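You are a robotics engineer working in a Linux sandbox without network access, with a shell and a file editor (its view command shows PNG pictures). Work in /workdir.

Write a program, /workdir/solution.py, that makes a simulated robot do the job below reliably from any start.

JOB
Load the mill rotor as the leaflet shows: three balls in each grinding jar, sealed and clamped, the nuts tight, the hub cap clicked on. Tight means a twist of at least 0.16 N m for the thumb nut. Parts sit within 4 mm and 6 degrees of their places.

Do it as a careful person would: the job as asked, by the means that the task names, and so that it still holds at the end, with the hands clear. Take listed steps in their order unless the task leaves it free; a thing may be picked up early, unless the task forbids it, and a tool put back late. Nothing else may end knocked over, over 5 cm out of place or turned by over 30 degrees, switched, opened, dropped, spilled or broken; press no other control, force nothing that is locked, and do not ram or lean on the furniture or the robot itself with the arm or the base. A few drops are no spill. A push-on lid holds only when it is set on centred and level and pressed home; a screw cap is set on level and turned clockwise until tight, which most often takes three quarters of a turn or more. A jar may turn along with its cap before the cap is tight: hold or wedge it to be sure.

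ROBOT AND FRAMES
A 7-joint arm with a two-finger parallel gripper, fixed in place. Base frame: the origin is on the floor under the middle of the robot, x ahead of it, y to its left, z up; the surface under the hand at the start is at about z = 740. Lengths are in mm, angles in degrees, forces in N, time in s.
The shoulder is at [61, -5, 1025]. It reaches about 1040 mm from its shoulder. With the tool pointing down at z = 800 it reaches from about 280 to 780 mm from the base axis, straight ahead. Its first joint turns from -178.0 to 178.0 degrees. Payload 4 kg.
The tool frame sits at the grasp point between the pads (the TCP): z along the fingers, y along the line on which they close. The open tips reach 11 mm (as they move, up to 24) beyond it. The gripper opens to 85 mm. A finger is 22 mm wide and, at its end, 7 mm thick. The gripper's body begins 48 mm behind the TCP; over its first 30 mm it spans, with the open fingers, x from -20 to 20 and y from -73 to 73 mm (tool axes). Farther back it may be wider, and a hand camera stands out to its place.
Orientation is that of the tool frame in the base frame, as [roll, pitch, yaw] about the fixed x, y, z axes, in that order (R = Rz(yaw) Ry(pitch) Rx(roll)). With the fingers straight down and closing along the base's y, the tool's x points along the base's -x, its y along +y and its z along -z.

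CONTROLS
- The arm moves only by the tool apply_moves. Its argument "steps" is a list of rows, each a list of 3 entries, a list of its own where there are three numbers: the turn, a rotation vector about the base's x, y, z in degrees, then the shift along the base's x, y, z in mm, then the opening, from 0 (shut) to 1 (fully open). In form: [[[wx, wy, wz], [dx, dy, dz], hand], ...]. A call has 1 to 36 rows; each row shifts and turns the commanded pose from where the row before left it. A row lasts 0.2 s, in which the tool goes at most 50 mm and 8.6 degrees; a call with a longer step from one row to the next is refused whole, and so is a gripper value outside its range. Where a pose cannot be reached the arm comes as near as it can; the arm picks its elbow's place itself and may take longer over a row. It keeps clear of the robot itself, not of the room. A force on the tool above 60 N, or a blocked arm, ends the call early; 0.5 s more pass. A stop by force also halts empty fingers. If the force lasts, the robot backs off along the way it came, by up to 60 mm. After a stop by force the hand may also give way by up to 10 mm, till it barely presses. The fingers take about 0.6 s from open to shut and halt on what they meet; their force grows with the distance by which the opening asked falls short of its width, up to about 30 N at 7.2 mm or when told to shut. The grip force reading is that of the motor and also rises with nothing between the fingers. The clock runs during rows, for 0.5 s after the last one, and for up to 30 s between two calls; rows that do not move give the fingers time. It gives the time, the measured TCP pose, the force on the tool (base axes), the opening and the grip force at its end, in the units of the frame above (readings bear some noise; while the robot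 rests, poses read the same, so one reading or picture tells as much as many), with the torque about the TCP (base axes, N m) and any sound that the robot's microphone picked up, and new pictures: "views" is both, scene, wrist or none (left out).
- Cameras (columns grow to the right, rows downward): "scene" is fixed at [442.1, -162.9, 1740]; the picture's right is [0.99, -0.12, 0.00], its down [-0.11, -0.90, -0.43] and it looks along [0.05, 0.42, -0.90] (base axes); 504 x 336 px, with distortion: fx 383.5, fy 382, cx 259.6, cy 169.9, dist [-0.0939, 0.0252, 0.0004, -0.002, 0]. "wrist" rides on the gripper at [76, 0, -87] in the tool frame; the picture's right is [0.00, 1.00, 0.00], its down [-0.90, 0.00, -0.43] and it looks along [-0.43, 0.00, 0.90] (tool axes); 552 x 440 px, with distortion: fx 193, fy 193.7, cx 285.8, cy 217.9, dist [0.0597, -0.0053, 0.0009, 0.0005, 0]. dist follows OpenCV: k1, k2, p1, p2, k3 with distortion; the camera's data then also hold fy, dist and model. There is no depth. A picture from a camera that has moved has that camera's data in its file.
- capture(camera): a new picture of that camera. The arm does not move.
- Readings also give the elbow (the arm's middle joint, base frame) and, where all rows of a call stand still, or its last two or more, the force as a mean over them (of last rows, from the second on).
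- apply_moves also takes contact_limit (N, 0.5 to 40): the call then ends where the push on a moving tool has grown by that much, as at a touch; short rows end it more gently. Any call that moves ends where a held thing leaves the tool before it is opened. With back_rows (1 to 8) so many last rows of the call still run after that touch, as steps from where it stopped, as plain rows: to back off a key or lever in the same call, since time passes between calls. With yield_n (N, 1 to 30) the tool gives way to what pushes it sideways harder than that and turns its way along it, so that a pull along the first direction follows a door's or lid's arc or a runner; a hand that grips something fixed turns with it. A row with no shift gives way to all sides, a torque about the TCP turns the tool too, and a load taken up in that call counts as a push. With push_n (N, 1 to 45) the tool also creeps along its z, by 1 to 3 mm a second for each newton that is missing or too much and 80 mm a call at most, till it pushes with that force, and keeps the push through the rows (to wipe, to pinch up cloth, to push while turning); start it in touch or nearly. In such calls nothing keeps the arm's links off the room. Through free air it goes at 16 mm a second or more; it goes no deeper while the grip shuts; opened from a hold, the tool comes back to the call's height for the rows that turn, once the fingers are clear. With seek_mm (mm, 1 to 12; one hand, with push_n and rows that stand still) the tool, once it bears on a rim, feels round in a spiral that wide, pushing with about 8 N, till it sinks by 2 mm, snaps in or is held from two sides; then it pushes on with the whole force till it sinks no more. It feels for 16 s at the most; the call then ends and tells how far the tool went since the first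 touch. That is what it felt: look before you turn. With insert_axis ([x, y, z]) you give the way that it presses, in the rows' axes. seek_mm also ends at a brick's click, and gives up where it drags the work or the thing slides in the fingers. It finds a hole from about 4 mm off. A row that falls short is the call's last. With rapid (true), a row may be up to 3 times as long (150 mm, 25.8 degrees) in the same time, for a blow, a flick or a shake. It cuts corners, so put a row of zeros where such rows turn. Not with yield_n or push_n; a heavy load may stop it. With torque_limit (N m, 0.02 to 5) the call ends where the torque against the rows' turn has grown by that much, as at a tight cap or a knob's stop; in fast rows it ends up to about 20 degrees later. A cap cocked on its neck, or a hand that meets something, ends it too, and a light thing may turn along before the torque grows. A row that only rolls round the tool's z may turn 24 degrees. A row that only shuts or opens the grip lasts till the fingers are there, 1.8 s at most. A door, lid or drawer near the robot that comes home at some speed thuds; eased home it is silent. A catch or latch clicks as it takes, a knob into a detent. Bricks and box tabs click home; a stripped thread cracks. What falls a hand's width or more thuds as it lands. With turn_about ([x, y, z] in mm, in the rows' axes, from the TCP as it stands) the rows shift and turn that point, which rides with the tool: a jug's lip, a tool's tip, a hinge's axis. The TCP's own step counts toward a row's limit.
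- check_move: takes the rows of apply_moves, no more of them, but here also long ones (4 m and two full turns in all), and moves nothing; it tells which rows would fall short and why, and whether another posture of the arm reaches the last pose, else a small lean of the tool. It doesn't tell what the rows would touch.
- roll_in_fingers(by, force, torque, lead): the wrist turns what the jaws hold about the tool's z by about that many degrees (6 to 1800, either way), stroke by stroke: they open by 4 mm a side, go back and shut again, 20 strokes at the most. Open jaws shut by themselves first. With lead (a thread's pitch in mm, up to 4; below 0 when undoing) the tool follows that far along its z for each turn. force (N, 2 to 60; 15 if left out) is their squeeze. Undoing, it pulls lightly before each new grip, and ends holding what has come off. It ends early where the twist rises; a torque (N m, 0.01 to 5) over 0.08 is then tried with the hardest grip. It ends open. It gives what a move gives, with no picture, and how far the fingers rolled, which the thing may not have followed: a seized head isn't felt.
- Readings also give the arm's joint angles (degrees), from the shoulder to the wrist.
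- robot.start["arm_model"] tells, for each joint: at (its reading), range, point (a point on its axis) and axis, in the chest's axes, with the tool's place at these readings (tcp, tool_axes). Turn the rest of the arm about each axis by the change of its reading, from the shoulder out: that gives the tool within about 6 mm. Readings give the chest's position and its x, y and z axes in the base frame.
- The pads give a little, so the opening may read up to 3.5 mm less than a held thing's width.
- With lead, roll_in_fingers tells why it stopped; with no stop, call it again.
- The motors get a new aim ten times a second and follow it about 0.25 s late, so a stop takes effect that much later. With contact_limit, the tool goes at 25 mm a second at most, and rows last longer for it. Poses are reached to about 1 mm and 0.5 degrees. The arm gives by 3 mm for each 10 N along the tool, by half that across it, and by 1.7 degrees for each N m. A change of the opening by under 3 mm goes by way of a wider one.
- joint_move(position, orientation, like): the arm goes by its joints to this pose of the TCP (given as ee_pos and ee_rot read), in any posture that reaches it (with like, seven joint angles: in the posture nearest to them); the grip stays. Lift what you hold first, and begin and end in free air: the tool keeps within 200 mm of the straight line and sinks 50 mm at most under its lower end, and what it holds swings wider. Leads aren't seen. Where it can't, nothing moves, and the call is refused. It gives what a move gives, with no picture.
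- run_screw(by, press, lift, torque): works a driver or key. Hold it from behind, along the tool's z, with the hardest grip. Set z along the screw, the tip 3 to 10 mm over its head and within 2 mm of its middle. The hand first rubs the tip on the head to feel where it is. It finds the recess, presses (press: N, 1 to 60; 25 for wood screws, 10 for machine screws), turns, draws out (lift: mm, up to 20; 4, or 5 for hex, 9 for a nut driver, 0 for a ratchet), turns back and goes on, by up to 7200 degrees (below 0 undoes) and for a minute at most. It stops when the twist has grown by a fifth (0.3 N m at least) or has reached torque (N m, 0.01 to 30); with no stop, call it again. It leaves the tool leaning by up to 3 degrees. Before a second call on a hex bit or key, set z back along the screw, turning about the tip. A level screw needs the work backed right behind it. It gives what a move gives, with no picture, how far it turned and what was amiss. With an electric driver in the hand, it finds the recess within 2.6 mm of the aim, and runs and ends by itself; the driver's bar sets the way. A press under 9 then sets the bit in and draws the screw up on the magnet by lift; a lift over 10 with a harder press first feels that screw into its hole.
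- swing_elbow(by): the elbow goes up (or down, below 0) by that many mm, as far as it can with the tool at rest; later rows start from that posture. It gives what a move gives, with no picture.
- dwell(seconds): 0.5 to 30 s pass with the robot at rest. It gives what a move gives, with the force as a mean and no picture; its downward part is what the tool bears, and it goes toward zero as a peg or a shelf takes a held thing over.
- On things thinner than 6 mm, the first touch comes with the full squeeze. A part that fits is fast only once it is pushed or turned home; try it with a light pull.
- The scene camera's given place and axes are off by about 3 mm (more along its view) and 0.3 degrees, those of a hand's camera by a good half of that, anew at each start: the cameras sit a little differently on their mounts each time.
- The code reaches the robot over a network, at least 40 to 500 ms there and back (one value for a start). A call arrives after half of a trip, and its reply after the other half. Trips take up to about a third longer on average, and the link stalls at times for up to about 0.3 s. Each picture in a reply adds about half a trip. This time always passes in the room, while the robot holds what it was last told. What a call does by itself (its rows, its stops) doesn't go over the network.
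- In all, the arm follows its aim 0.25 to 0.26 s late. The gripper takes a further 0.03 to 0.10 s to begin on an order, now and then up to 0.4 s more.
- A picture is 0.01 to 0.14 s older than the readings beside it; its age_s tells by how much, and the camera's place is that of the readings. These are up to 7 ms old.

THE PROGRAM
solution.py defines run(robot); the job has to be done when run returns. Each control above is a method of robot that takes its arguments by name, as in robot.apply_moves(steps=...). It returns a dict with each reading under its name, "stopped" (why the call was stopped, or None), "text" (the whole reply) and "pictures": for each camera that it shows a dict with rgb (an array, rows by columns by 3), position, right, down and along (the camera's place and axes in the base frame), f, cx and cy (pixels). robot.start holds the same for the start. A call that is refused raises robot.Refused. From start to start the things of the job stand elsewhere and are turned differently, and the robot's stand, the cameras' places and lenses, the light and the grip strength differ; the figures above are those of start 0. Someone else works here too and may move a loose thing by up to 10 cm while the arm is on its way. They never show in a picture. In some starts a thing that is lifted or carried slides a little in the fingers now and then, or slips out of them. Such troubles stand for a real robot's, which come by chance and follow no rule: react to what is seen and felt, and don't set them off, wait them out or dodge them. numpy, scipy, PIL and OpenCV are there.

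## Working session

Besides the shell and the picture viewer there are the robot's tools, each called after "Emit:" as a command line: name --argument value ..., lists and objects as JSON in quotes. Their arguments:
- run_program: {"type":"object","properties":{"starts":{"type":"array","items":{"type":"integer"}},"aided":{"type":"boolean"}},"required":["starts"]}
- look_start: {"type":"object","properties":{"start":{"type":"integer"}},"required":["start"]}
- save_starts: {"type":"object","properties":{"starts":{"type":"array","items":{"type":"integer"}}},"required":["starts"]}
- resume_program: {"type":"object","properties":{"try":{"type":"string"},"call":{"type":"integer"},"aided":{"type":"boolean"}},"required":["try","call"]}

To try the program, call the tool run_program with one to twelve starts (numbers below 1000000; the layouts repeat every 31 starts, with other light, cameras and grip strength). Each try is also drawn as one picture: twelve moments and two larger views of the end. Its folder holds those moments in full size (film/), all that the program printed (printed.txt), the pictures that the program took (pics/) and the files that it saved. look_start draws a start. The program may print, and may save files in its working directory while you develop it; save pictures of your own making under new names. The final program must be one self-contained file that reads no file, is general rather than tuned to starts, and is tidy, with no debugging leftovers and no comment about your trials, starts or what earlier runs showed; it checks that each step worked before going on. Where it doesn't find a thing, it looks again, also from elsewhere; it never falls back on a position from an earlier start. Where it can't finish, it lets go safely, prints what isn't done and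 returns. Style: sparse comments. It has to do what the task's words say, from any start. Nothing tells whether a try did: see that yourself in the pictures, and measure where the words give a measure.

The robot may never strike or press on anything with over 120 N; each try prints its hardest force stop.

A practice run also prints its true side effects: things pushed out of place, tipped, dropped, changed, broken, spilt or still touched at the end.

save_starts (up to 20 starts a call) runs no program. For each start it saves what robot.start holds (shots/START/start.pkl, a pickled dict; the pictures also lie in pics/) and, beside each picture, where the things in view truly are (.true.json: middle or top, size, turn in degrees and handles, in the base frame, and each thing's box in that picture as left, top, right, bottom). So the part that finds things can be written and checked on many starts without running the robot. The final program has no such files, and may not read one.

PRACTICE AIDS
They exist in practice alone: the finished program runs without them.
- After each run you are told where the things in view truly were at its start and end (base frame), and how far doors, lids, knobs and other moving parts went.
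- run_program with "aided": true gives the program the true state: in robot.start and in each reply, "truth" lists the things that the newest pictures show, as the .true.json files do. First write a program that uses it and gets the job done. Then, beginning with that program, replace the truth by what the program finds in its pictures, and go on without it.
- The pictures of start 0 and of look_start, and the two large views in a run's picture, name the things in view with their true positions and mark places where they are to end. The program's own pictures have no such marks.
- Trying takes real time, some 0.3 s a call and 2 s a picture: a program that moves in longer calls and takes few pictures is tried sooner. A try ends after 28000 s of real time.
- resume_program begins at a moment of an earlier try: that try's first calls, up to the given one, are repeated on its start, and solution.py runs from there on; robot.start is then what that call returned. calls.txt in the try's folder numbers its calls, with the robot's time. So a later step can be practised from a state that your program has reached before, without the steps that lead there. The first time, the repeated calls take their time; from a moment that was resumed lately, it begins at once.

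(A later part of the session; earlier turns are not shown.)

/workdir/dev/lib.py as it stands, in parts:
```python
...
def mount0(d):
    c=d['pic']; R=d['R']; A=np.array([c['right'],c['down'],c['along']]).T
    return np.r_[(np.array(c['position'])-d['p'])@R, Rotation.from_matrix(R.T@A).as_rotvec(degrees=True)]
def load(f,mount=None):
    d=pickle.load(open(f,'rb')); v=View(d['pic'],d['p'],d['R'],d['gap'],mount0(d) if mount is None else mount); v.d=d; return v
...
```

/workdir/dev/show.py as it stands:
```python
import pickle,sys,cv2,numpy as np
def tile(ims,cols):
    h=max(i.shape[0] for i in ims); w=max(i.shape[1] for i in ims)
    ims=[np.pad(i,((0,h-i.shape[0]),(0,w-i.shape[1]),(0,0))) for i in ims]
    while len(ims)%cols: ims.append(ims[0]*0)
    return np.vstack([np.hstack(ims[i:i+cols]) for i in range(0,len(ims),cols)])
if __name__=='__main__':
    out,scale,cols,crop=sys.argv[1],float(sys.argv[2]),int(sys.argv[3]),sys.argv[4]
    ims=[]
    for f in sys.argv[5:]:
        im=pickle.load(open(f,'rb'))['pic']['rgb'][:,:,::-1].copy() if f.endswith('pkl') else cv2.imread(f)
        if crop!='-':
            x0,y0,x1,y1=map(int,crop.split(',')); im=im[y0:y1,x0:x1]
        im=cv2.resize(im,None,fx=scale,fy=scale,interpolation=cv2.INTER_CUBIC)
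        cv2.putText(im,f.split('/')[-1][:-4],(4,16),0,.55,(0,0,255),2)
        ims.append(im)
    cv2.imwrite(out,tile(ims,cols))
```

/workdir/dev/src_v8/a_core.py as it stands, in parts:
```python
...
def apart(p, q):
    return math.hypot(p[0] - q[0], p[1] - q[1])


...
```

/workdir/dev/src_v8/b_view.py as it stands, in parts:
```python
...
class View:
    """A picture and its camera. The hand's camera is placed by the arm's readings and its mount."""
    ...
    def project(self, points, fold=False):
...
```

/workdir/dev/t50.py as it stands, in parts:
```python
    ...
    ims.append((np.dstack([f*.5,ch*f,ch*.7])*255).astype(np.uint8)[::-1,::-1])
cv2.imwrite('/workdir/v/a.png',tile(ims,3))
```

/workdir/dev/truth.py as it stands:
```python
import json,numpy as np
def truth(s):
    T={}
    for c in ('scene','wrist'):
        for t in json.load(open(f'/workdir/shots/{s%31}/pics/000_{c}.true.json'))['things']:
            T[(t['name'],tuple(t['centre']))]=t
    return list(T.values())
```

Emit:
run_program --starts '[82,83,84,85,86,87,88,89,90,91]'

```text
start 82: the program ran to its end; ended at 1029 s after 441 calls; force stops 0; side effects: none; picture: runs/038_start82/film.png
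truly, at the start (base frame, mm): mill rotor middle [567.0, 288.0, 798.0], turned -52.0 degrees; grinding jar middle [461.0, 405.0, 767.0], turned 45.0 degrees; grinding ball middle [477.0, 27.0, 748.0], turned -152.0 degrees; grinding ball middle [398.0, 331.0, 748.0], turned -127.0 degrees; grinding ball middle [469.0, 77.0, 748.0], turned -123.0 degrees; seal ring middle [272.0, 362.0, 758.0], turned 40.0 degrees; grinding jar lid middle [400.0, 498.0, 751.0], turned -135.0 degrees; clamp bar middle [702.0, 196.0, 746.0], turned -52.0 degrees; grinding jar middle [475.0, 569.0, 767.0], turned 67.0 degrees; grinding ball middle [522.0, 41.0, 748.0], turned -12.0 degrees; grinding ball middle [380.0, 196.0, 756.0], turned 106.0 degrees; seal ring middle [324.0, 299.0, 758.0], turned 40.0 degrees; grinding jar lid middle [345.0, 421.0, 751.0], turned 32.0 degrees; clamp bar middle [714.0, 111.0, 746.0], turned -44.0 degrees; hub cap middle [654.0, 44.0, 749.0], turned -168.0 degrees; thumb nut middle [544.0, -28.0, 748.0], turned -107.0 degrees
truly, at the end (base frame, mm): mill rotor middle [567.0, 288.0, 798.0], turned -52.0 degrees; grinding jar middle [601.0, 242.0, 791.0], turned 49.0 degrees; seal ring middle [531.0, 335.0, 810.0], turned 41.0 degrees; grinding jar lid middle [601.0, 242.0, 824.0], turned -136.0 degrees; clamp bar middle [602.0, 243.0, 841.0], turned -52.0 degrees; grinding jar middle [531.0, 335.0, 791.0], turned 30.0 degrees; seal ring middle [600.0, 242.0, 810.0], turned 41.0 degrees; grinding jar lid middle [532.0, 336.0, 824.0], turned 31.0 degrees; clamp bar middle [532.0, 335.0, 841.0], turned -52.0 degrees; hub cap middle [567.0, 288.0, 789.0], turned -168.0 degrees; thumb nut middle [569.0, 216.0, 856.0], turned 25.0 degrees; thumb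 nut middle [498.0, 308.0, 856.0], turned 127.0 degrees; thumb nut middle [566.0, 361.0, 856.0], turned -143.0 degrees; thumb nut middle [637.0, 269.0, 856.0], turned -146.0 degrees; leaflet middle [730.0, 449.0, 873.0], turned -45.0 degrees; ball rest middle [440.0, 169.0, 744.0], turned -50.0 degrees
Trying again: stopped in row 7: the held thing left the tool; the commanded pose is now the measured one
The rotor is loaded.

start 83: the program ran to its end; ended at 945 s after 424 calls; force stops 0; side effects: none; picture: runs/038_start83/film.png
truly, at the start (base frame, mm): mill rotor middle [651.0, 219.0, 798.0], turned -47.0 degrees; grinding jar middle [520.0, 347.0, 767.0], turned -37.0 degrees; grinding ball middle [411.0, 135.0, 748.0], turned -1.0 degrees; grinding ball middle [475.0, 165.0, 748.0], turned 84.0 degrees; grinding ball middle [525.0, -32.0, 748.0], turned 91.0 degrees; seal ring middle [327.0, 276.0, 758.0], turned 41.0 degrees; grinding jar lid middle [459.0, 277.0, 751.0], turned -71.0 degrees; clamp bar middle [792.0, 124.0, 746.0], turned 139.0 degrees; grinding jar middle [474.0, 427.0, 767.0], turned -104.0 degrees; grinding ball middle [447.0, 59.0, 748.0], turned 5.0 degrees; grinding ball middle [363.0, 335.0, 748.0], turned 36.0 degrees; grinding ball middle [682.0, -59.0, 748.0], turned 116.0 degrees; seal ring middle [380.0, 214.0, 758.0], turned 41.0 degrees; grinding jar lid middle [421.0, 350.0, 751.0], turned 45.0 degrees; clamp bar middle [839.0, 81.0, 746.0], turned -39.0 degrees; hub cap middle [734.0, -49.0, 749.0], turned 126.0 degrees
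truly, at the end (base frame, mm): mill rotor middle [651.0, 219.0, 798.0], turned -47.0 degrees; grinding jar middle [612.0, 263.0, 791.0], turned -41.0 degrees; seal ring middle [612.0, 264.0, 810.0], turned 40.0 degrees; grinding jar lid middle [691.0, 176.0, 824.0], turned -70.0 degrees; clamp bar middle [690.0, 177.0, 841.0], turned 133.0 degrees; grinding jar middle [691.0, 177.0, 791.0], turned -54.0 degrees; seal ring middle [690.0, 176.0, 810.0], turned 41.0 degrees; grinding jar lid middle [613.0, 262.0, 824.0], turned 47.0 degrees; clamp bar middle [611.0, 261.0, 841.0], turned -48.0 degrees; hub cap middle [651.0, 219.0, 789.0], turned 126.0 degrees; thumb nut middle [722.0, 206.0, 856.0], turned 66.0 degrees; thumb nut middle [659.0, 147.0, 856.0], turned -3.0 degrees; thumb nut middle [580.0, 233.0, 856.0], turned -128.0 degrees; thumb nut middle [643.0, 291.0, 856.0], turned 40.0 degrees; leaflet middle [800.0, 379.0, 873.0], turned -45.0 degrees; ball rest middle [508.0, 86.0, 744.0], turned -45.0 degrees
The rotor is loaded.

start 84: the program ran to its end; ended at 1196 s after 499 calls; force stops 0; side effects: none; picture: runs/038_start84/film.png
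truly, at the start (base frame, mm): mill rotor middle [719.0, 120.0, 798.0], turned -51.0 degrees; grinding jar middle [607.0, 283.0, 767.0], turned -160.0 degrees; grinding ball middle [469.0, 17.0, 748.0], turned 124.0 degrees; grinding ball middle [595.0, 191.0, 748.0], turned -23.0 degrees; grinding ball middle [730.0, -65.0, 748.0], turned 79.0 degrees; seal ring middle [417.0, 166.0, 758.0], turned 43.0 degrees; grinding jar lid middle [551.0, 227.0, 751.0], turned 41.0 degrees; clamp bar middle [836.0, 23.0, 746.0], turned -39.0 degrees; grinding jar middle [623.0, 438.0, 767.0], turned 159.0 degrees; grinding ball middle [590.0, -93.0, 748.0], turned -157.0 degrees; grinding ball middle [723.0, -191.0, 748.0], turned -153.0 degrees; grinding ball middle [557.0, 89.0, 756.0], turned 107.0 degrees; seal ring middle [473.0, 106.0, 758.0], turned 43.0 degrees; grinding jar lid middle [493.0, 292.0, 751.0], turned 50.0 degrees; clamp bar middle [868.0, -41.0, 746.0], turned -30.0 degrees; hub cap middle [968.0, 26.0, 749.0], turned -125.0 degrees
truly, at the end (base frame, mm): mill rotor middle [719.0, 120.0, 798.0], turned -51.0 degrees; grinding jar middle [756.0, 74.0, 791.0], turned -151.0 degrees; seal ring middle [755.0, 74.0, 810.0], turned 44.0 degrees; grinding jar lid middle [756.0, 74.0, 824.0], turned 43.0 degrees; clamp bar middle [755.0, 75.0, 841.0], turned -52.0 degrees; grinding jar middle [683.0, 165.0, 791.0], turned -133.0 degrees; grinding jar lid middle [683.0, 165.0, 824.0], turned 50.0 degrees; clamp bar middle [683.0, 165.0, 841.0], turned -51.0 degrees; hub cap middle [719.0, 120.0, 789.0], turned -147.0 degrees; thumb nut middle [789.0, 102.0, 856.0], turned 104.0 degrees; thumb nut middle [716.0, 192.0, 856.0], turned -74.0 degrees;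 thumb nut middle [649.0, 139.0, 856.0], turned -53.0 degrees; thumb nut middle [721.0, 48.0, 856.0], turned 138.0 degrees; leaflet middle [871.0, 308.0, 873.0], turned -45.0 degrees; ball rest middle [583.0, 19.0, 744.0], turned -45.0 degrees; seal rest middle [445.0, 136.0, 750.0], turned -47.0 degrees
The rotor is loaded.

start 85: the program ran to its end; ended at 1013 s after 409 calls; force stops 0; side effects: none; picture: runs/038_start85/film.png
truly, at the start (base frame, mm): mill rotor middle [584.0, 244.0, 798.0], turned -48.0 degrees; grinding jar middle [539.0, 431.0, 767.0], turned -130.0 degrees; grinding ball middle [482.0, 70.0, 756.0], turned -85.0 degrees; grinding ball middle [243.0, 287.0, 748.0], turned -177.0 degrees; grinding ball middle [691.0, 45.0, 748.0], turned -116.0 degrees; seal ring middle [316.0, 244.0, 758.0], turned 45.0 degrees; grinding jar lid middle [451.0, 326.0, 751.0], turned 38.0 degrees; clamp bar middle [732.0, 176.0, 746.0], turned -33.0 degrees; grinding jar middle [472.0, 478.0, 767.0], turned 62.0 degrees; grinding ball middle [431.0, 426.0, 748.0], turned 64.0 degrees; grinding ball middle [681.0, 109.0, 748.0], turned 119.0 degrees; grinding ball middle [540.0, 37.0, 748.0], turned -74.0 degrees; seal ring middle [374.0, 187.0, 758.0], turned 45.0 degrees; grinding jar lid middle [377.0, 384.0, 751.0], turned 168.0 degrees; clamp bar middle [857.0, 152.0, 746.0], turned -50.0 degrees; hub cap middle [627.0, 3.0, 749.0], turned -43.0 degrees
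truly, at the end (base frame, mm): mill rotor middle [584.0, 244.0, 798.0], turned -48.0 degrees; grinding jar middle [624.0, 202.0, 791.0], turned -123.0 degrees; seal ring middle [545.0, 288.0, 810.0], turned 46.0 degrees; grinding jar lid middle [625.0, 202.0, 824.0], turned 38.0 degrees; clamp bar middle [624.0, 201.0, 841.0], turned -48.0 degrees; grinding jar middle [545.0, 287.0, 791.0], turned 64.0 degrees; seal ring middle [623.0, 202.0, 810.0], turned 45.0 degrees; grinding jar lid middle [545.0, 288.0, 824.0], turned 168.0 degrees; clamp bar middle [545.0, 286.0, 841.0], turned -48.0 degrees; hub cap middle [584.0, 244.0, 789.0], turned -43.0 degrees; thumb nut middle [513.0, 258.0, 856.0], turned 74.0 degrees; thumb nut middle [577.0, 316.0, 856.0], turned -17.0 degrees; thumb nut middle [591.0, 172.0, 856.0], turned 76.0 degrees; thumb nut middle [655.0, 230.0, 856.0], turned 40.0 degrees; leaflet middle [765.0, 414.0, 873.0], turned -45.0 degrees; ball rest middle [472.0, 122.0, 744.0], turned -45.0 degrees
The rotor is loaded.

start 86: the program ran to its end; ended at 1002 s after 449 calls; force stops 0; side effects: none; picture: runs/038_start86/film.png
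truly, at the start (base frame, mm): mill rotor middle [645.0, 289.0, 798.0], turned -45.0 degrees; grinding jar middle [584.0, 451.0, 767.0], turned -143.0 degrees; grinding ball middle [516.0, 195.0, 754.0], turned 21.0 degrees; grinding ball middle [628.0, -27.0, 748.0], turned -142.0 degrees; grinding ball middle [448.0, 191.0, 756.0], turned -156.0 degrees; seal ring middle [323.0, 330.0, 758.0], turned 42.0 degrees; grinding jar lid middle [513.0, 397.0, 751.0], turned -8.0 degrees; clamp bar middle [765.0, 143.0, 746.0], turned -50.0 degrees; grinding jar middle [511.0, 519.0, 767.0], turned 10.0 degrees; grinding ball middle [522.0, 146.0, 756.0], turned 123.0 degrees; grinding ball middle [584.0, 63.0, 748.0], turned -9.0 degrees; grinding ball middle [386.0, 188.0, 748.0], turned -157.0 degrees; seal ring middle [377.0, 269.0, 758.0], turned 42.0 degrees; grinding jar lid middle [432.0, 344.0, 751.0], turned 38.0 degrees; clamp bar middle [819.0, 118.0, 746.0], turned -38.0 degrees; hub cap middle [623.0, 27.0, 749.0], turned -50.0 degrees
truly, at the end (base frame, mm): mill rotor middle [645.0, 290.0, 798.0], turned -45.0 degrees; grinding jar middle [685.0, 249.0, 791.0], turned -147.0 degrees; seal ring middle [605.0, 329.0, 810.0], turned 42.0 degrees; grinding jar lid middle [686.0, 250.0, 824.0], turned -3.0 degrees; clamp bar middle [687.0, 249.0, 841.0], turned -45.0 degrees; grinding jar middle [605.0, 330.0, 791.0], turned 4.0 degrees; seal ring middle [685.0, 249.0, 810.0], turned 43.0 degrees; grinding jar lid middle [605.0, 331.0, 824.0], turned 37.0 degrees; clamp bar middle [605.0, 331.0, 841.0], turned -45.0 degrees; hub cap middle [645.0, 290.0, 789.0], turned -38.0 degrees; thumb nut middle [574.0, 300.0, 856.0], turned 145.0 degrees; thumb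 nut middle [717.0, 279.0, 856.0], turned 103.0 degrees; thumb nut middle [635.0, 361.0, 856.0], turned 16.0 degrees; thumb nut middle [656.0, 218.0, 856.0], turned 105.0 degrees; leaflet middle [800.0, 449.0, 873.0], turned -45.0 degrees; ball rest middle [502.0, 180.0, 744.0], turned -41.0 degrees
The rotor is loaded.

start 87: the program ran to its end; ended at 1031 s after 482 calls; force stops 0; side effects: none; picture: runs/038_start87/film.png
truly, at the start (base frame, mm): mill rotor middle [674.0, 305.0, 798.0], turned -46.0 degrees; grinding jar middle [603.0, 480.0, 767.0], turned 40.0 degrees; grinding ball middle [560.0, 430.0, 748.0], turned -58.0 degrees; grinding ball middle [711.0, 104.0, 748.0], turned 151.0 degrees; grinding ball middle [690.0, 134.0, 748.0], turned -165.0 degrees; seal ring middle [380.0, 377.0, 758.0], turned 45.0 degrees; grinding jar lid middle [497.0, 382.0, 751.0], turned 21.0 degrees; clamp bar middle [774.0, 146.0, 746.0], turned -116.0 degrees; grinding jar middle [537.0, 531.0, 767.0], turned -148.0 degrees; grinding ball middle [649.0, 148.0, 748.0], turned -38.0 degrees; grinding ball middle [421.0, 238.0, 748.0], turned 119.0 degrees; grinding ball middle [538.0, 119.0, 756.0], turned -99.0 degrees; seal ring middle [438.0, 319.0, 758.0], turned 45.0 degrees; grinding jar lid middle [445.0, 470.0, 751.0], turned 40.0 degrees; clamp bar middle [880.0, 190.0, 746.0], turned 119.0 degrees; hub cap middle [602.0, 13.0, 749.0], turned -12.0 degrees
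truly, at the end (base frame, mm): mill rotor middle [674.0, 305.0, 798.0], turned -46.0 degrees; grinding jar middle [634.0, 348.0, 791.0], turned 55.0 degrees; seal ring middle [634.0, 348.0, 810.0], turned 51.0 degrees; grinding jar lid middle [716.0, 263.0, 824.0], turned 22.0 degrees; clamp bar middle [715.0, 264.0, 841.0], turned -46.0 degrees; grinding jar middle [715.0, 263.0, 791.0], turned -140.0 degrees; seal ring middle [716.0, 263.0, 810.0], turned 47.0 degrees; grinding jar lid middle [633.0, 347.0, 824.0], turned 42.0 degrees; clamp bar middle [634.0, 348.0, 841.0], turned 134.0 degrees; hub cap middle [674.0, 305.0, 789.0], turned -12.0 degrees; thumb nut middle [665.0, 377.0, 856.0], turned -64.0 degrees; thumb nut middle [684.0, 234.0, 856.0], turned -78.0 degrees; thumb nut middle [603.0, 317.0, 856.0], turned 32.0 degrees; thumb nut middle [746.0, 293.0, 856.0], turned 89.0 degrees; leaflet middle [836.0, 485.0, 873.0], turned -45.0 degrees; ball rest middle [521.0, 193.0, 744.0], turned -50.0 degrees
The rotor is loaded.

start 88: the program ran to its end; ended at 1009 s after 448 calls; force stops 0; side effects: none; picture: runs/038_start88/film.png
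truly, at the start (base frame, mm): mill rotor middle [679.0, 230.0, 798.0], turned -49.0 degrees; grinding jar middle [582.0, 360.0, 767.0], turned 134.0 degrees; grinding ball middle [528.0, 392.0, 748.0], turned 115.0 degrees; grinding ball middle [525.0, 65.0, 748.0], turned -160.0 degrees; grinding ball middle [411.0, 162.0, 748.0], turned 10.0 degrees; seal ring middle [372.0, 287.0, 758.0], turned 46.0 degrees; grinding jar lid middle [484.0, 292.0, 751.0], turned 62.0 degrees; clamp bar middle [834.0, 140.0, 746.0], turned -43.0 degrees; grinding jar middle [507.0, 485.0, 767.0], turned -91.0 degrees; grinding ball middle [677.0, 21.0, 748.0], turned -37.0 degrees; grinding ball middle [337.0, 230.0, 748.0], turned 98.0 degrees; grinding ball middle [627.0, -40.0, 748.0], turned -146.0 degrees; seal ring middle [431.0, 230.0, 758.0], turned 46.0 degrees; grinding jar lid middle [433.0, 395.0, 751.0], turned 44.0 degrees; clamp bar middle [847.0, 93.0, 746.0], turned -45.0 degrees; hub cap middle [692.0, -49.0, 749.0], turned -40.0 degrees
truly, at the end (base frame, mm): mill rotor middle [679.0, 231.0, 798.0], turned -49.0 degrees; grinding jar middle [718.0, 187.0, 791.0], turned 135.0 degrees; seal ring middle [642.0, 274.0, 810.0], turned 43.0 degrees; grinding jar lid middle [718.0, 188.0, 824.0], turned 63.0 degrees; clamp bar middle [717.0, 188.0, 841.0], turned -49.0 degrees; grinding jar middle [642.0, 275.0, 791.0], turned -138.0 degrees; seal ring middle [718.0, 187.0, 810.0], turned 45.0 degrees; grinding jar lid middle [642.0, 275.0, 824.0], turned 43.0 degrees; clamp bar middle [641.0, 276.0, 841.0], turned -49.0 degrees; hub cap middle [679.0, 231.0, 789.0], turned -40.0 degrees; thumb nut middle [609.0, 246.0, 856.0], turned -87.0 degrees; thumb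 nut middle [685.0, 159.0, 856.0], turned -1.0 degrees; thumb nut middle [674.0, 303.0, 856.0], turned -67.0 degrees; thumb nut middle [750.0, 215.0, 856.0], turned -38.0 degrees; leaflet middle [787.0, 449.0, 873.0], turned -44.0 degrees; ball rest middle [543.0, 122.0, 744.0], turned -45.0 degrees
The rotor is loaded.

start 89: the program ran to its end; ended at 1059 s after 442 calls; force stops 0; side effects: none; picture: runs/038_start89/film.png
truly, at the start (base frame, mm): mill rotor middle [547.0, 177.0, 798.0], turned -98.0 degrees; grinding jar middle [578.0, 340.0, 767.0], turned -23.0 degrees; grinding ball middle [318.0, 72.0, 748.0], turned -6.0 degrees; grinding ball middle [463.0, -3.0, 748.0], turned -1.0 degrees; grinding ball middle [375.0, 209.0, 756.0], turned -76.0 degrees; seal ring middle [387.0, 429.0, 758.0], turned -13.0 degrees; grinding jar lid middle [493.0, 339.0, 751.0], turned 6.0 degrees; clamp bar middle [577.0, 14.0, 746.0], turned -85.0 degrees; grinding jar middle [579.0, 455.0, 767.0], turned 132.0 degrees; grinding ball middle [643.0, 390.0, 748.0], turned -87.0 degrees; grinding ball middle [299.0, 358.0, 748.0], turned 172.0 degrees; grinding ball middle [322.0, 112.0, 748.0], turned -50.0 degrees; seal ring middle [369.0, 349.0, 758.0], turned -13.0 degrees; grinding jar lid middle [476.0, 464.0, 751.0], turned 21.0 degrees; clamp bar middle [600.0, -52.0, 746.0], turned -90.0 degrees; hub cap middle [415.0, -34.0, 749.0], turned 77.0 degrees
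truly, at the end (base frame, mm): mill rotor middle [547.0, 177.0, 798.0], turned -99.0 degrees; grinding jar middle [539.0, 120.0, 791.0], turned -42.0 degrees; seal ring middle [556.0, 233.0, 810.0], turned -15.0 degrees; grinding jar lid middle [555.0, 233.0, 824.0], turned 8.0 degrees; clamp bar middle [539.0, 119.0, 841.0], turned -98.0 degrees; grinding jar middle [555.0, 234.0, 791.0], turned 91.0 degrees; seal ring middle [539.0, 120.0, 810.0], turned -13.0 degrees; grinding jar lid middle [539.0, 120.0, 824.0], turned 22.0 degrees; clamp bar middle [556.0, 234.0, 841.0], turned -99.0 degrees; hub cap middle [547.0, 177.0, 789.0], turned 77.0 degrees; thumb nut middle [598.0, 228.0, 856.0], turned -49.0 degrees; thumb nut middle [513.0, 241.0, 856.0], turned -175.0 degrees; thumb nut middle [496.0, 126.0, 856.0], turned -152.0 degrees; thumb nut middle [581.0, 113.0, 856.0], turned -41.0 degrees; leaflet middle [784.0, 202.0, 873.0], turned -90.0 degrees; ball rest middle [349.0, 211.0, 744.0], turned -93.0 degrees
Trying again: the jar has shifted in the fingers
Trying again: the jar has shifted in the fingers
The rotor is loaded.

start 90: the program ran to its end; ended at 897 s after 416 calls; force stops 0; side effects: none; picture: runs/038_start90/film.png
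truly, at the start (base frame, mm): mill rotor middle [515.0, 322.0, 798.0], turned -44.0 degrees; grinding jar middle [440.0, 485.0, 767.0], turned 136.0 degrees; grinding ball middle [524.0, 152.0, 748.0], turned 61.0 degrees; grinding ball middle [474.0, 118.0, 748.0], turned -1.0 degrees; grinding ball middle [734.0, 168.0, 748.0], turned 77.0 degrees; seal ring middle [219.0, 389.0, 758.0], turned 45.0 degrees; grinding jar lid middle [348.0, 387.0, 751.0], turned 147.0 degrees; clamp bar middle [649.0, 226.0, 746.0], turned -56.0 degrees; grinding jar middle [367.0, 537.0, 767.0], turned 113.0 degrees; grinding ball middle [256.0, 263.0, 748.0], turned 40.0 degrees; grinding ball middle [402.0, 433.0, 748.0], turned -86.0 degrees; grinding ball middle [597.0, 122.0, 748.0], turned -33.0 degrees; seal ring middle [277.0, 332.0, 758.0], turned 45.0 degrees; grinding jar lid middle [292.0, 451.0, 751.0], turned 1.0 degrees; clamp bar middle [671.0, 108.0, 746.0], turned 132.0 degrees; hub cap middle [330.0, 282.0, 749.0], turned -122.0 degrees
truly, at the end (base frame, mm): mill rotor middle [515.0, 322.0, 798.0], turned -44.0 degrees; grinding jar middle [473.0, 363.0, 791.0], turned 135.0 degrees; seal ring middle [473.0, 362.0, 810.0], turned 44.0 degrees; grinding jar lid middle [473.0, 363.0, 824.0], turned 145.0 degrees; clamp bar middle [557.0, 283.0, 841.0], turned -44.0 degrees; grinding jar middle [556.0, 282.0, 791.0], turned 112.0 degrees; seal ring middle [557.0, 281.0, 810.0], turned 43.0 degrees; grinding jar lid middle [556.0, 281.0, 824.0], turned 2.0 degrees; clamp bar middle [473.0, 362.0, 841.0], turned 136.0 degrees; hub cap middle [515.0, 322.0, 789.0], turned -117.0 degrees; thumb nut middle [443.0, 332.0, 856.0], turned 23.0 degrees; thumb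 nut middle [503.0, 393.0, 856.0], turned -78.0 degrees; thumb nut middle [527.0, 251.0, 856.0], turned -20.0 degrees; thumb nut middle [586.0, 313.0, 856.0], turned -101.0 degrees; leaflet middle [688.0, 483.0, 873.0], turned -44.0 degrees; ball rest middle [402.0, 192.0, 744.0], turned -45.0 degrees
The rotor is loaded.

start 91: the program ran to its end; ended at 1059 s after 482 calls; force stops 0; side effects: none; picture: runs/038_start91/film.png
truly, at the start (base frame, mm): mill rotor middle [671.0, 118.0, 798.0], turned -42.0 degrees; grinding jar middle [571.0, 258.0, 767.0], turned 38.0 degrees; grinding ball middle [392.0, 49.0, 748.0], turned -67.0 degrees; grinding ball middle [623.0, -61.0, 748.0], turned 38.0 degrees; grinding ball middle [474.0, -55.0, 748.0], turned 134.0 degrees; seal ring middle [389.0, 182.0, 758.0], turned 36.0 degrees; grinding jar lid middle [516.0, 189.0, 751.0], turned 151.0 degrees; clamp bar middle [819.0, 40.0, 746.0], turned -69.0 degrees; grinding jar middle [526.0, 337.0, 767.0], turned -122.0 degrees; grinding ball middle [650.0, -97.0, 748.0], turned 105.0 degrees; grinding ball middle [572.0, 19.0, 748.0], turned 51.0 degrees; grinding ball middle [497.0, 39.0, 756.0], turned -111.0 degrees; seal ring middle [438.0, 116.0, 758.0], turned 36.0 degrees; grinding jar lid middle [467.0, 272.0, 751.0], turned 53.0 degrees; clamp bar middle [832.0, -44.0, 746.0], turned 130.0 degrees; hub cap middle [663.0, -151.0, 749.0], turned 65.0 degrees
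truly, at the end (base frame, mm): mill rotor middle [671.0, 118.0, 798.0], turned -41.0 degrees; grinding jar middle [628.0, 157.0, 791.0], turned 60.0 degrees; seal ring middle [629.0, 156.0, 810.0], turned 37.0 degrees; grinding jar lid middle [715.0, 81.0, 824.0], turned 150.0 degrees; clamp bar middle [714.0, 80.0, 841.0], turned -42.0 degrees; grinding jar middle [714.0, 81.0, 791.0], turned -123.0 degrees; seal ring middle [714.0, 81.0, 810.0], turned 35.0 degrees; grinding jar lid middle [628.0, 158.0, 824.0], turned 55.0 degrees; clamp bar middle [627.0, 156.0, 841.0], turned 138.0 degrees; hub cap middle [671.0, 118.0, 789.0], turned 69.0 degrees; thumb nut middle [743.0, 112.0, 856.0], turned 91.0 degrees; thumb nut middle [686.0, 48.0, 856.0], turned 8.0 degrees; thumb nut middle [599.0, 124.0, 856.0], turned -101.0 degrees; thumb nut middle [656.0, 189.0, 856.0], turned 82.0 degrees; leaflet middle [836.0, 273.0, 873.0], turned -45.0 degrees; ball rest middle [534.0, -16.0, 744.0], turned -45.0 degrees
Trying again: the jar is not where it was seen
Trying again: the jar has shifted in the fingers
Trying again: the jar has shifted in the fingers
The rotor is loaded.
```

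```bash
cd /workdir/dev; cat > t58.py <<'E'
from lib import *
import json
J={82:[(601,242),(531,335)],83:[(612,263),(691,177)],84:[(756,74),(683,165)],85:[(624,202),(545,287)],86:[(685,249),(605,330)],87:[(634,348),(715,263)],88:[(718,187),(642,275)],89:[(539,120),(555,234)],90:[(473,363),(556,282)],91:[(628,157),(714,81)]}
ims=[]
for s,js in J.items():
    P=[(f,json.load(open(f))) for f in sorted(glob.glob(f'/workdir/runs/038_start{s}/pics/*_wrist.json'))]
    for j in js:
        c=[(f,p) for f,p in P if apart(p['position'],j)<6 and abs(p['along'][2]+math.cos(math.radians(25.5-16)))<.01]
        f,p=c[-1]; p['rgb']=cv2.imread(f[:-5]+'.png'); u,v=View(p).project(np.array([[*j,790.]]))[0].round().astype(int)
        im=cv2.resize(p['rgb'][v-36:v+36,u-36:u+36],(288,288),interpolation=cv2.INTER_CUBIC); cv2.putText(im,f'{s} ({len(c)})',(4,22),0,.7,(0,255,0),2); ims.append(im)
cv2.imwrite('/workdir/v/a.png',np.vstack([np.hstack(ims[i:i+5]) for i in range(0,20,5)]))
f=sorted(glob.glob('/workdir/runs/038_start84/pics/*_wrist.png'))[-1]; print(f)
P=[(f,json.load(open(f))) for f in sorted(glob.glob('/workdir/runs/038_start84/pics/*_wrist.json'))]; ims=[]
for f,p in P:
    p['rgb']=cv2.imread(f[:-5]+'.png'); V=View(p); u,v=V.project(np.array([[683,165,815.]]))[0].round().astype(int)
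    if 60<u<490 and 60<v<300 and math.dist(p['position'],(683,165,815))<200 and int(os.path.basename(f)[:3])>140:
        im=cv2.resize(p['rgb'][v-55:v+55,u-55:u+55],(275,275),interpolation=cv2.INTER_CUBIC); cv2.putText(im,os.path.basename(f)[:3],(4,22),0,.7,(0,255,0),2); ims.append(im)
ims=ims[:15]
while len(ims)%5: ims.append(0*ims[0])
cv2.imwrite('/workdir/v/b.png',np.vstack([np.hstack(ims[i:i+5]) for i in range(0,len(ims),5)]))
E
python3 t58.py
```

```text
/workdir/runs/038_start84/pics/555_wrist.png
```

View /workdir/v/a.png

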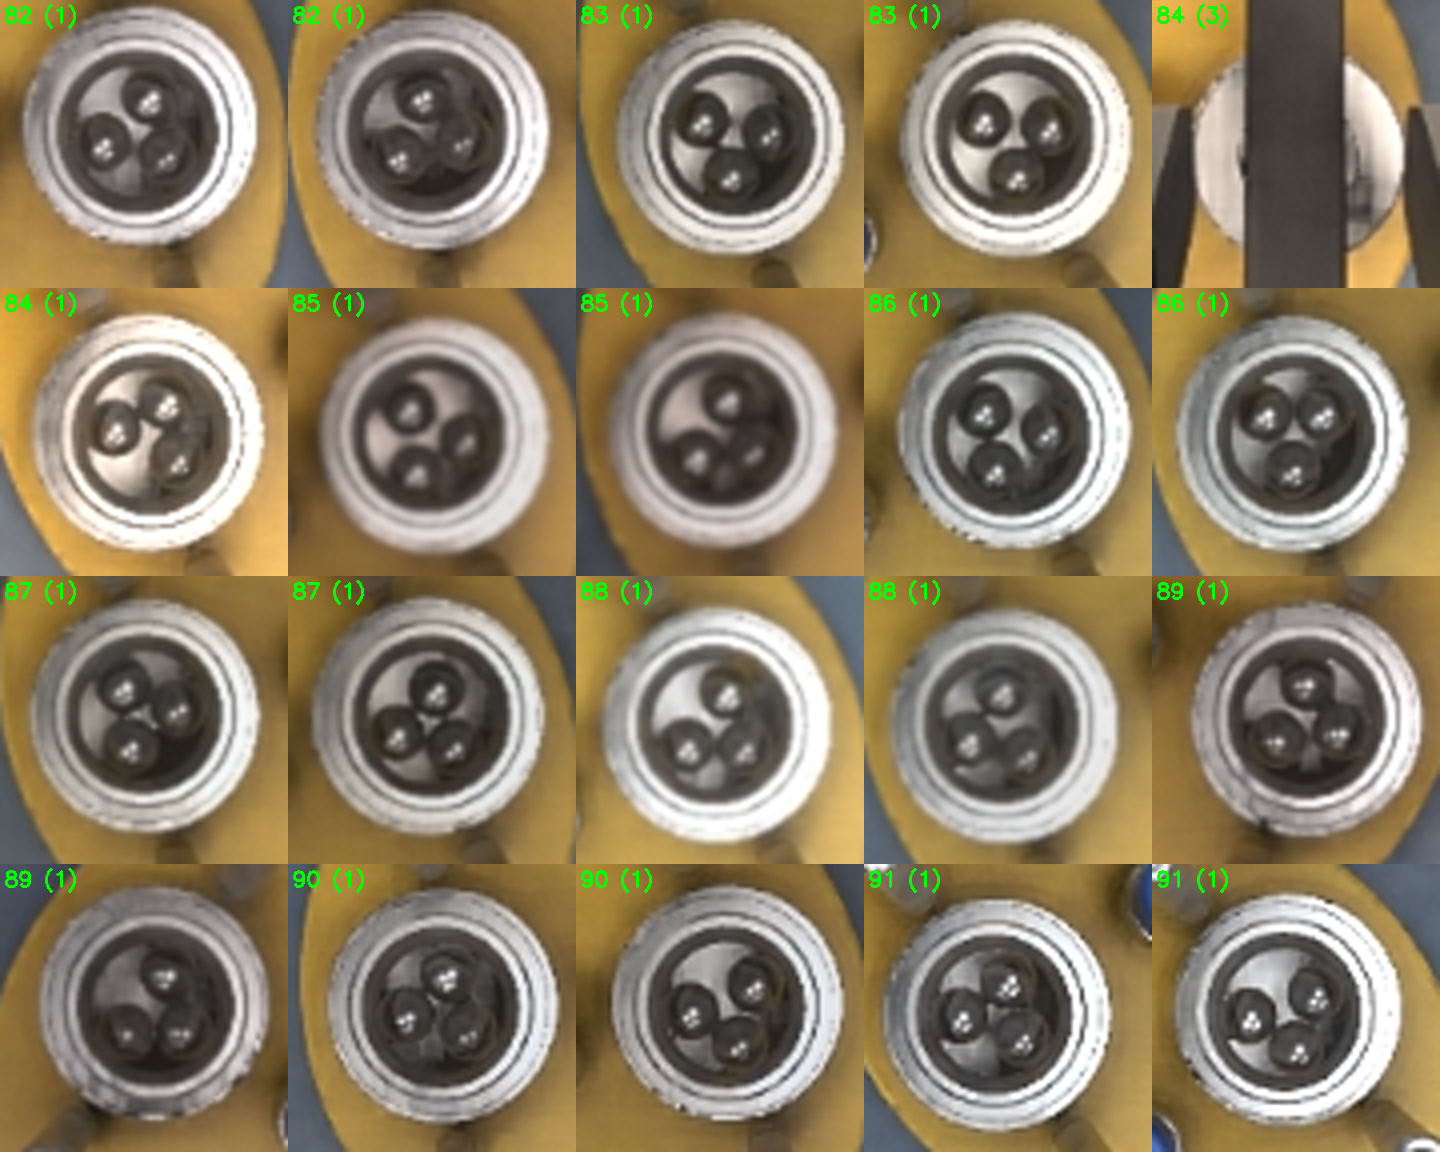

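View /workdir/v/b.png

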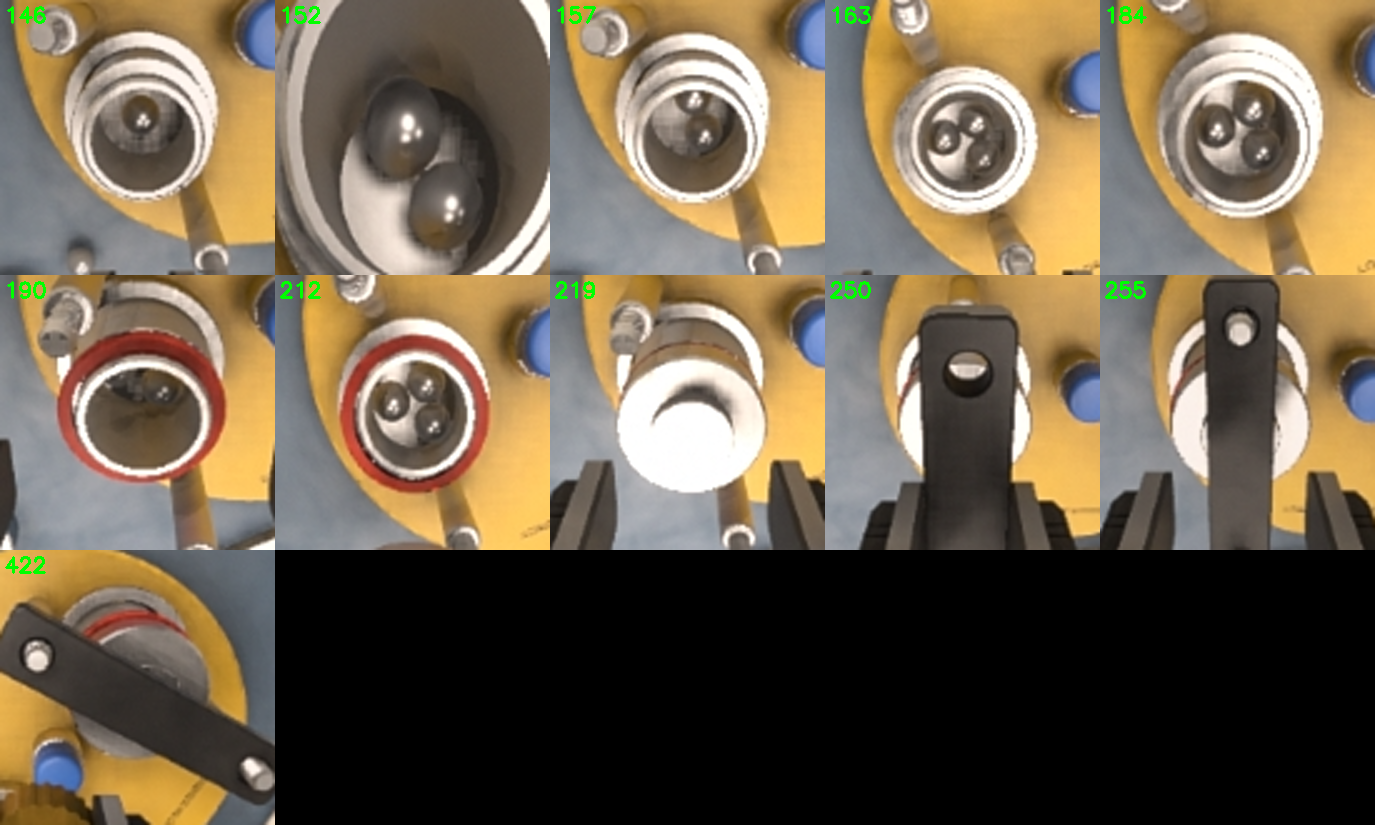

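```bash
cd /workdir/dev; python3 - <<'E'
from lib import *
import json
P=[(f,json.load(open(f))) for f in sorted(glob.glob('/workdir/runs/038_start84/pics/*_wrist.json'))]; j=(756,74)
f,p=[(f,p) for f,p in P if apart(p['position'],j)<6 and abs(p['along'][2]+math.cos(math.radians(9.5)))<.01][0]
p['rgb']=cv2.imread(f[:-5]+'.png'); u,v=View(p).project(np.array([[*j,790.]]))[0].round().astype(int)
cv2.imwrite('/workdir/v/a.png',cv2.resize(p['rgb'][v-36:v+36,u-36:u+36],(288,288),interpolation=cv2.INTER_CUBIC)); print(f)
E
cmp ../solution.py final_v8.py && echo same
```

```text
/workdir/runs/038_start84/pics/125_wrist.json
same
```

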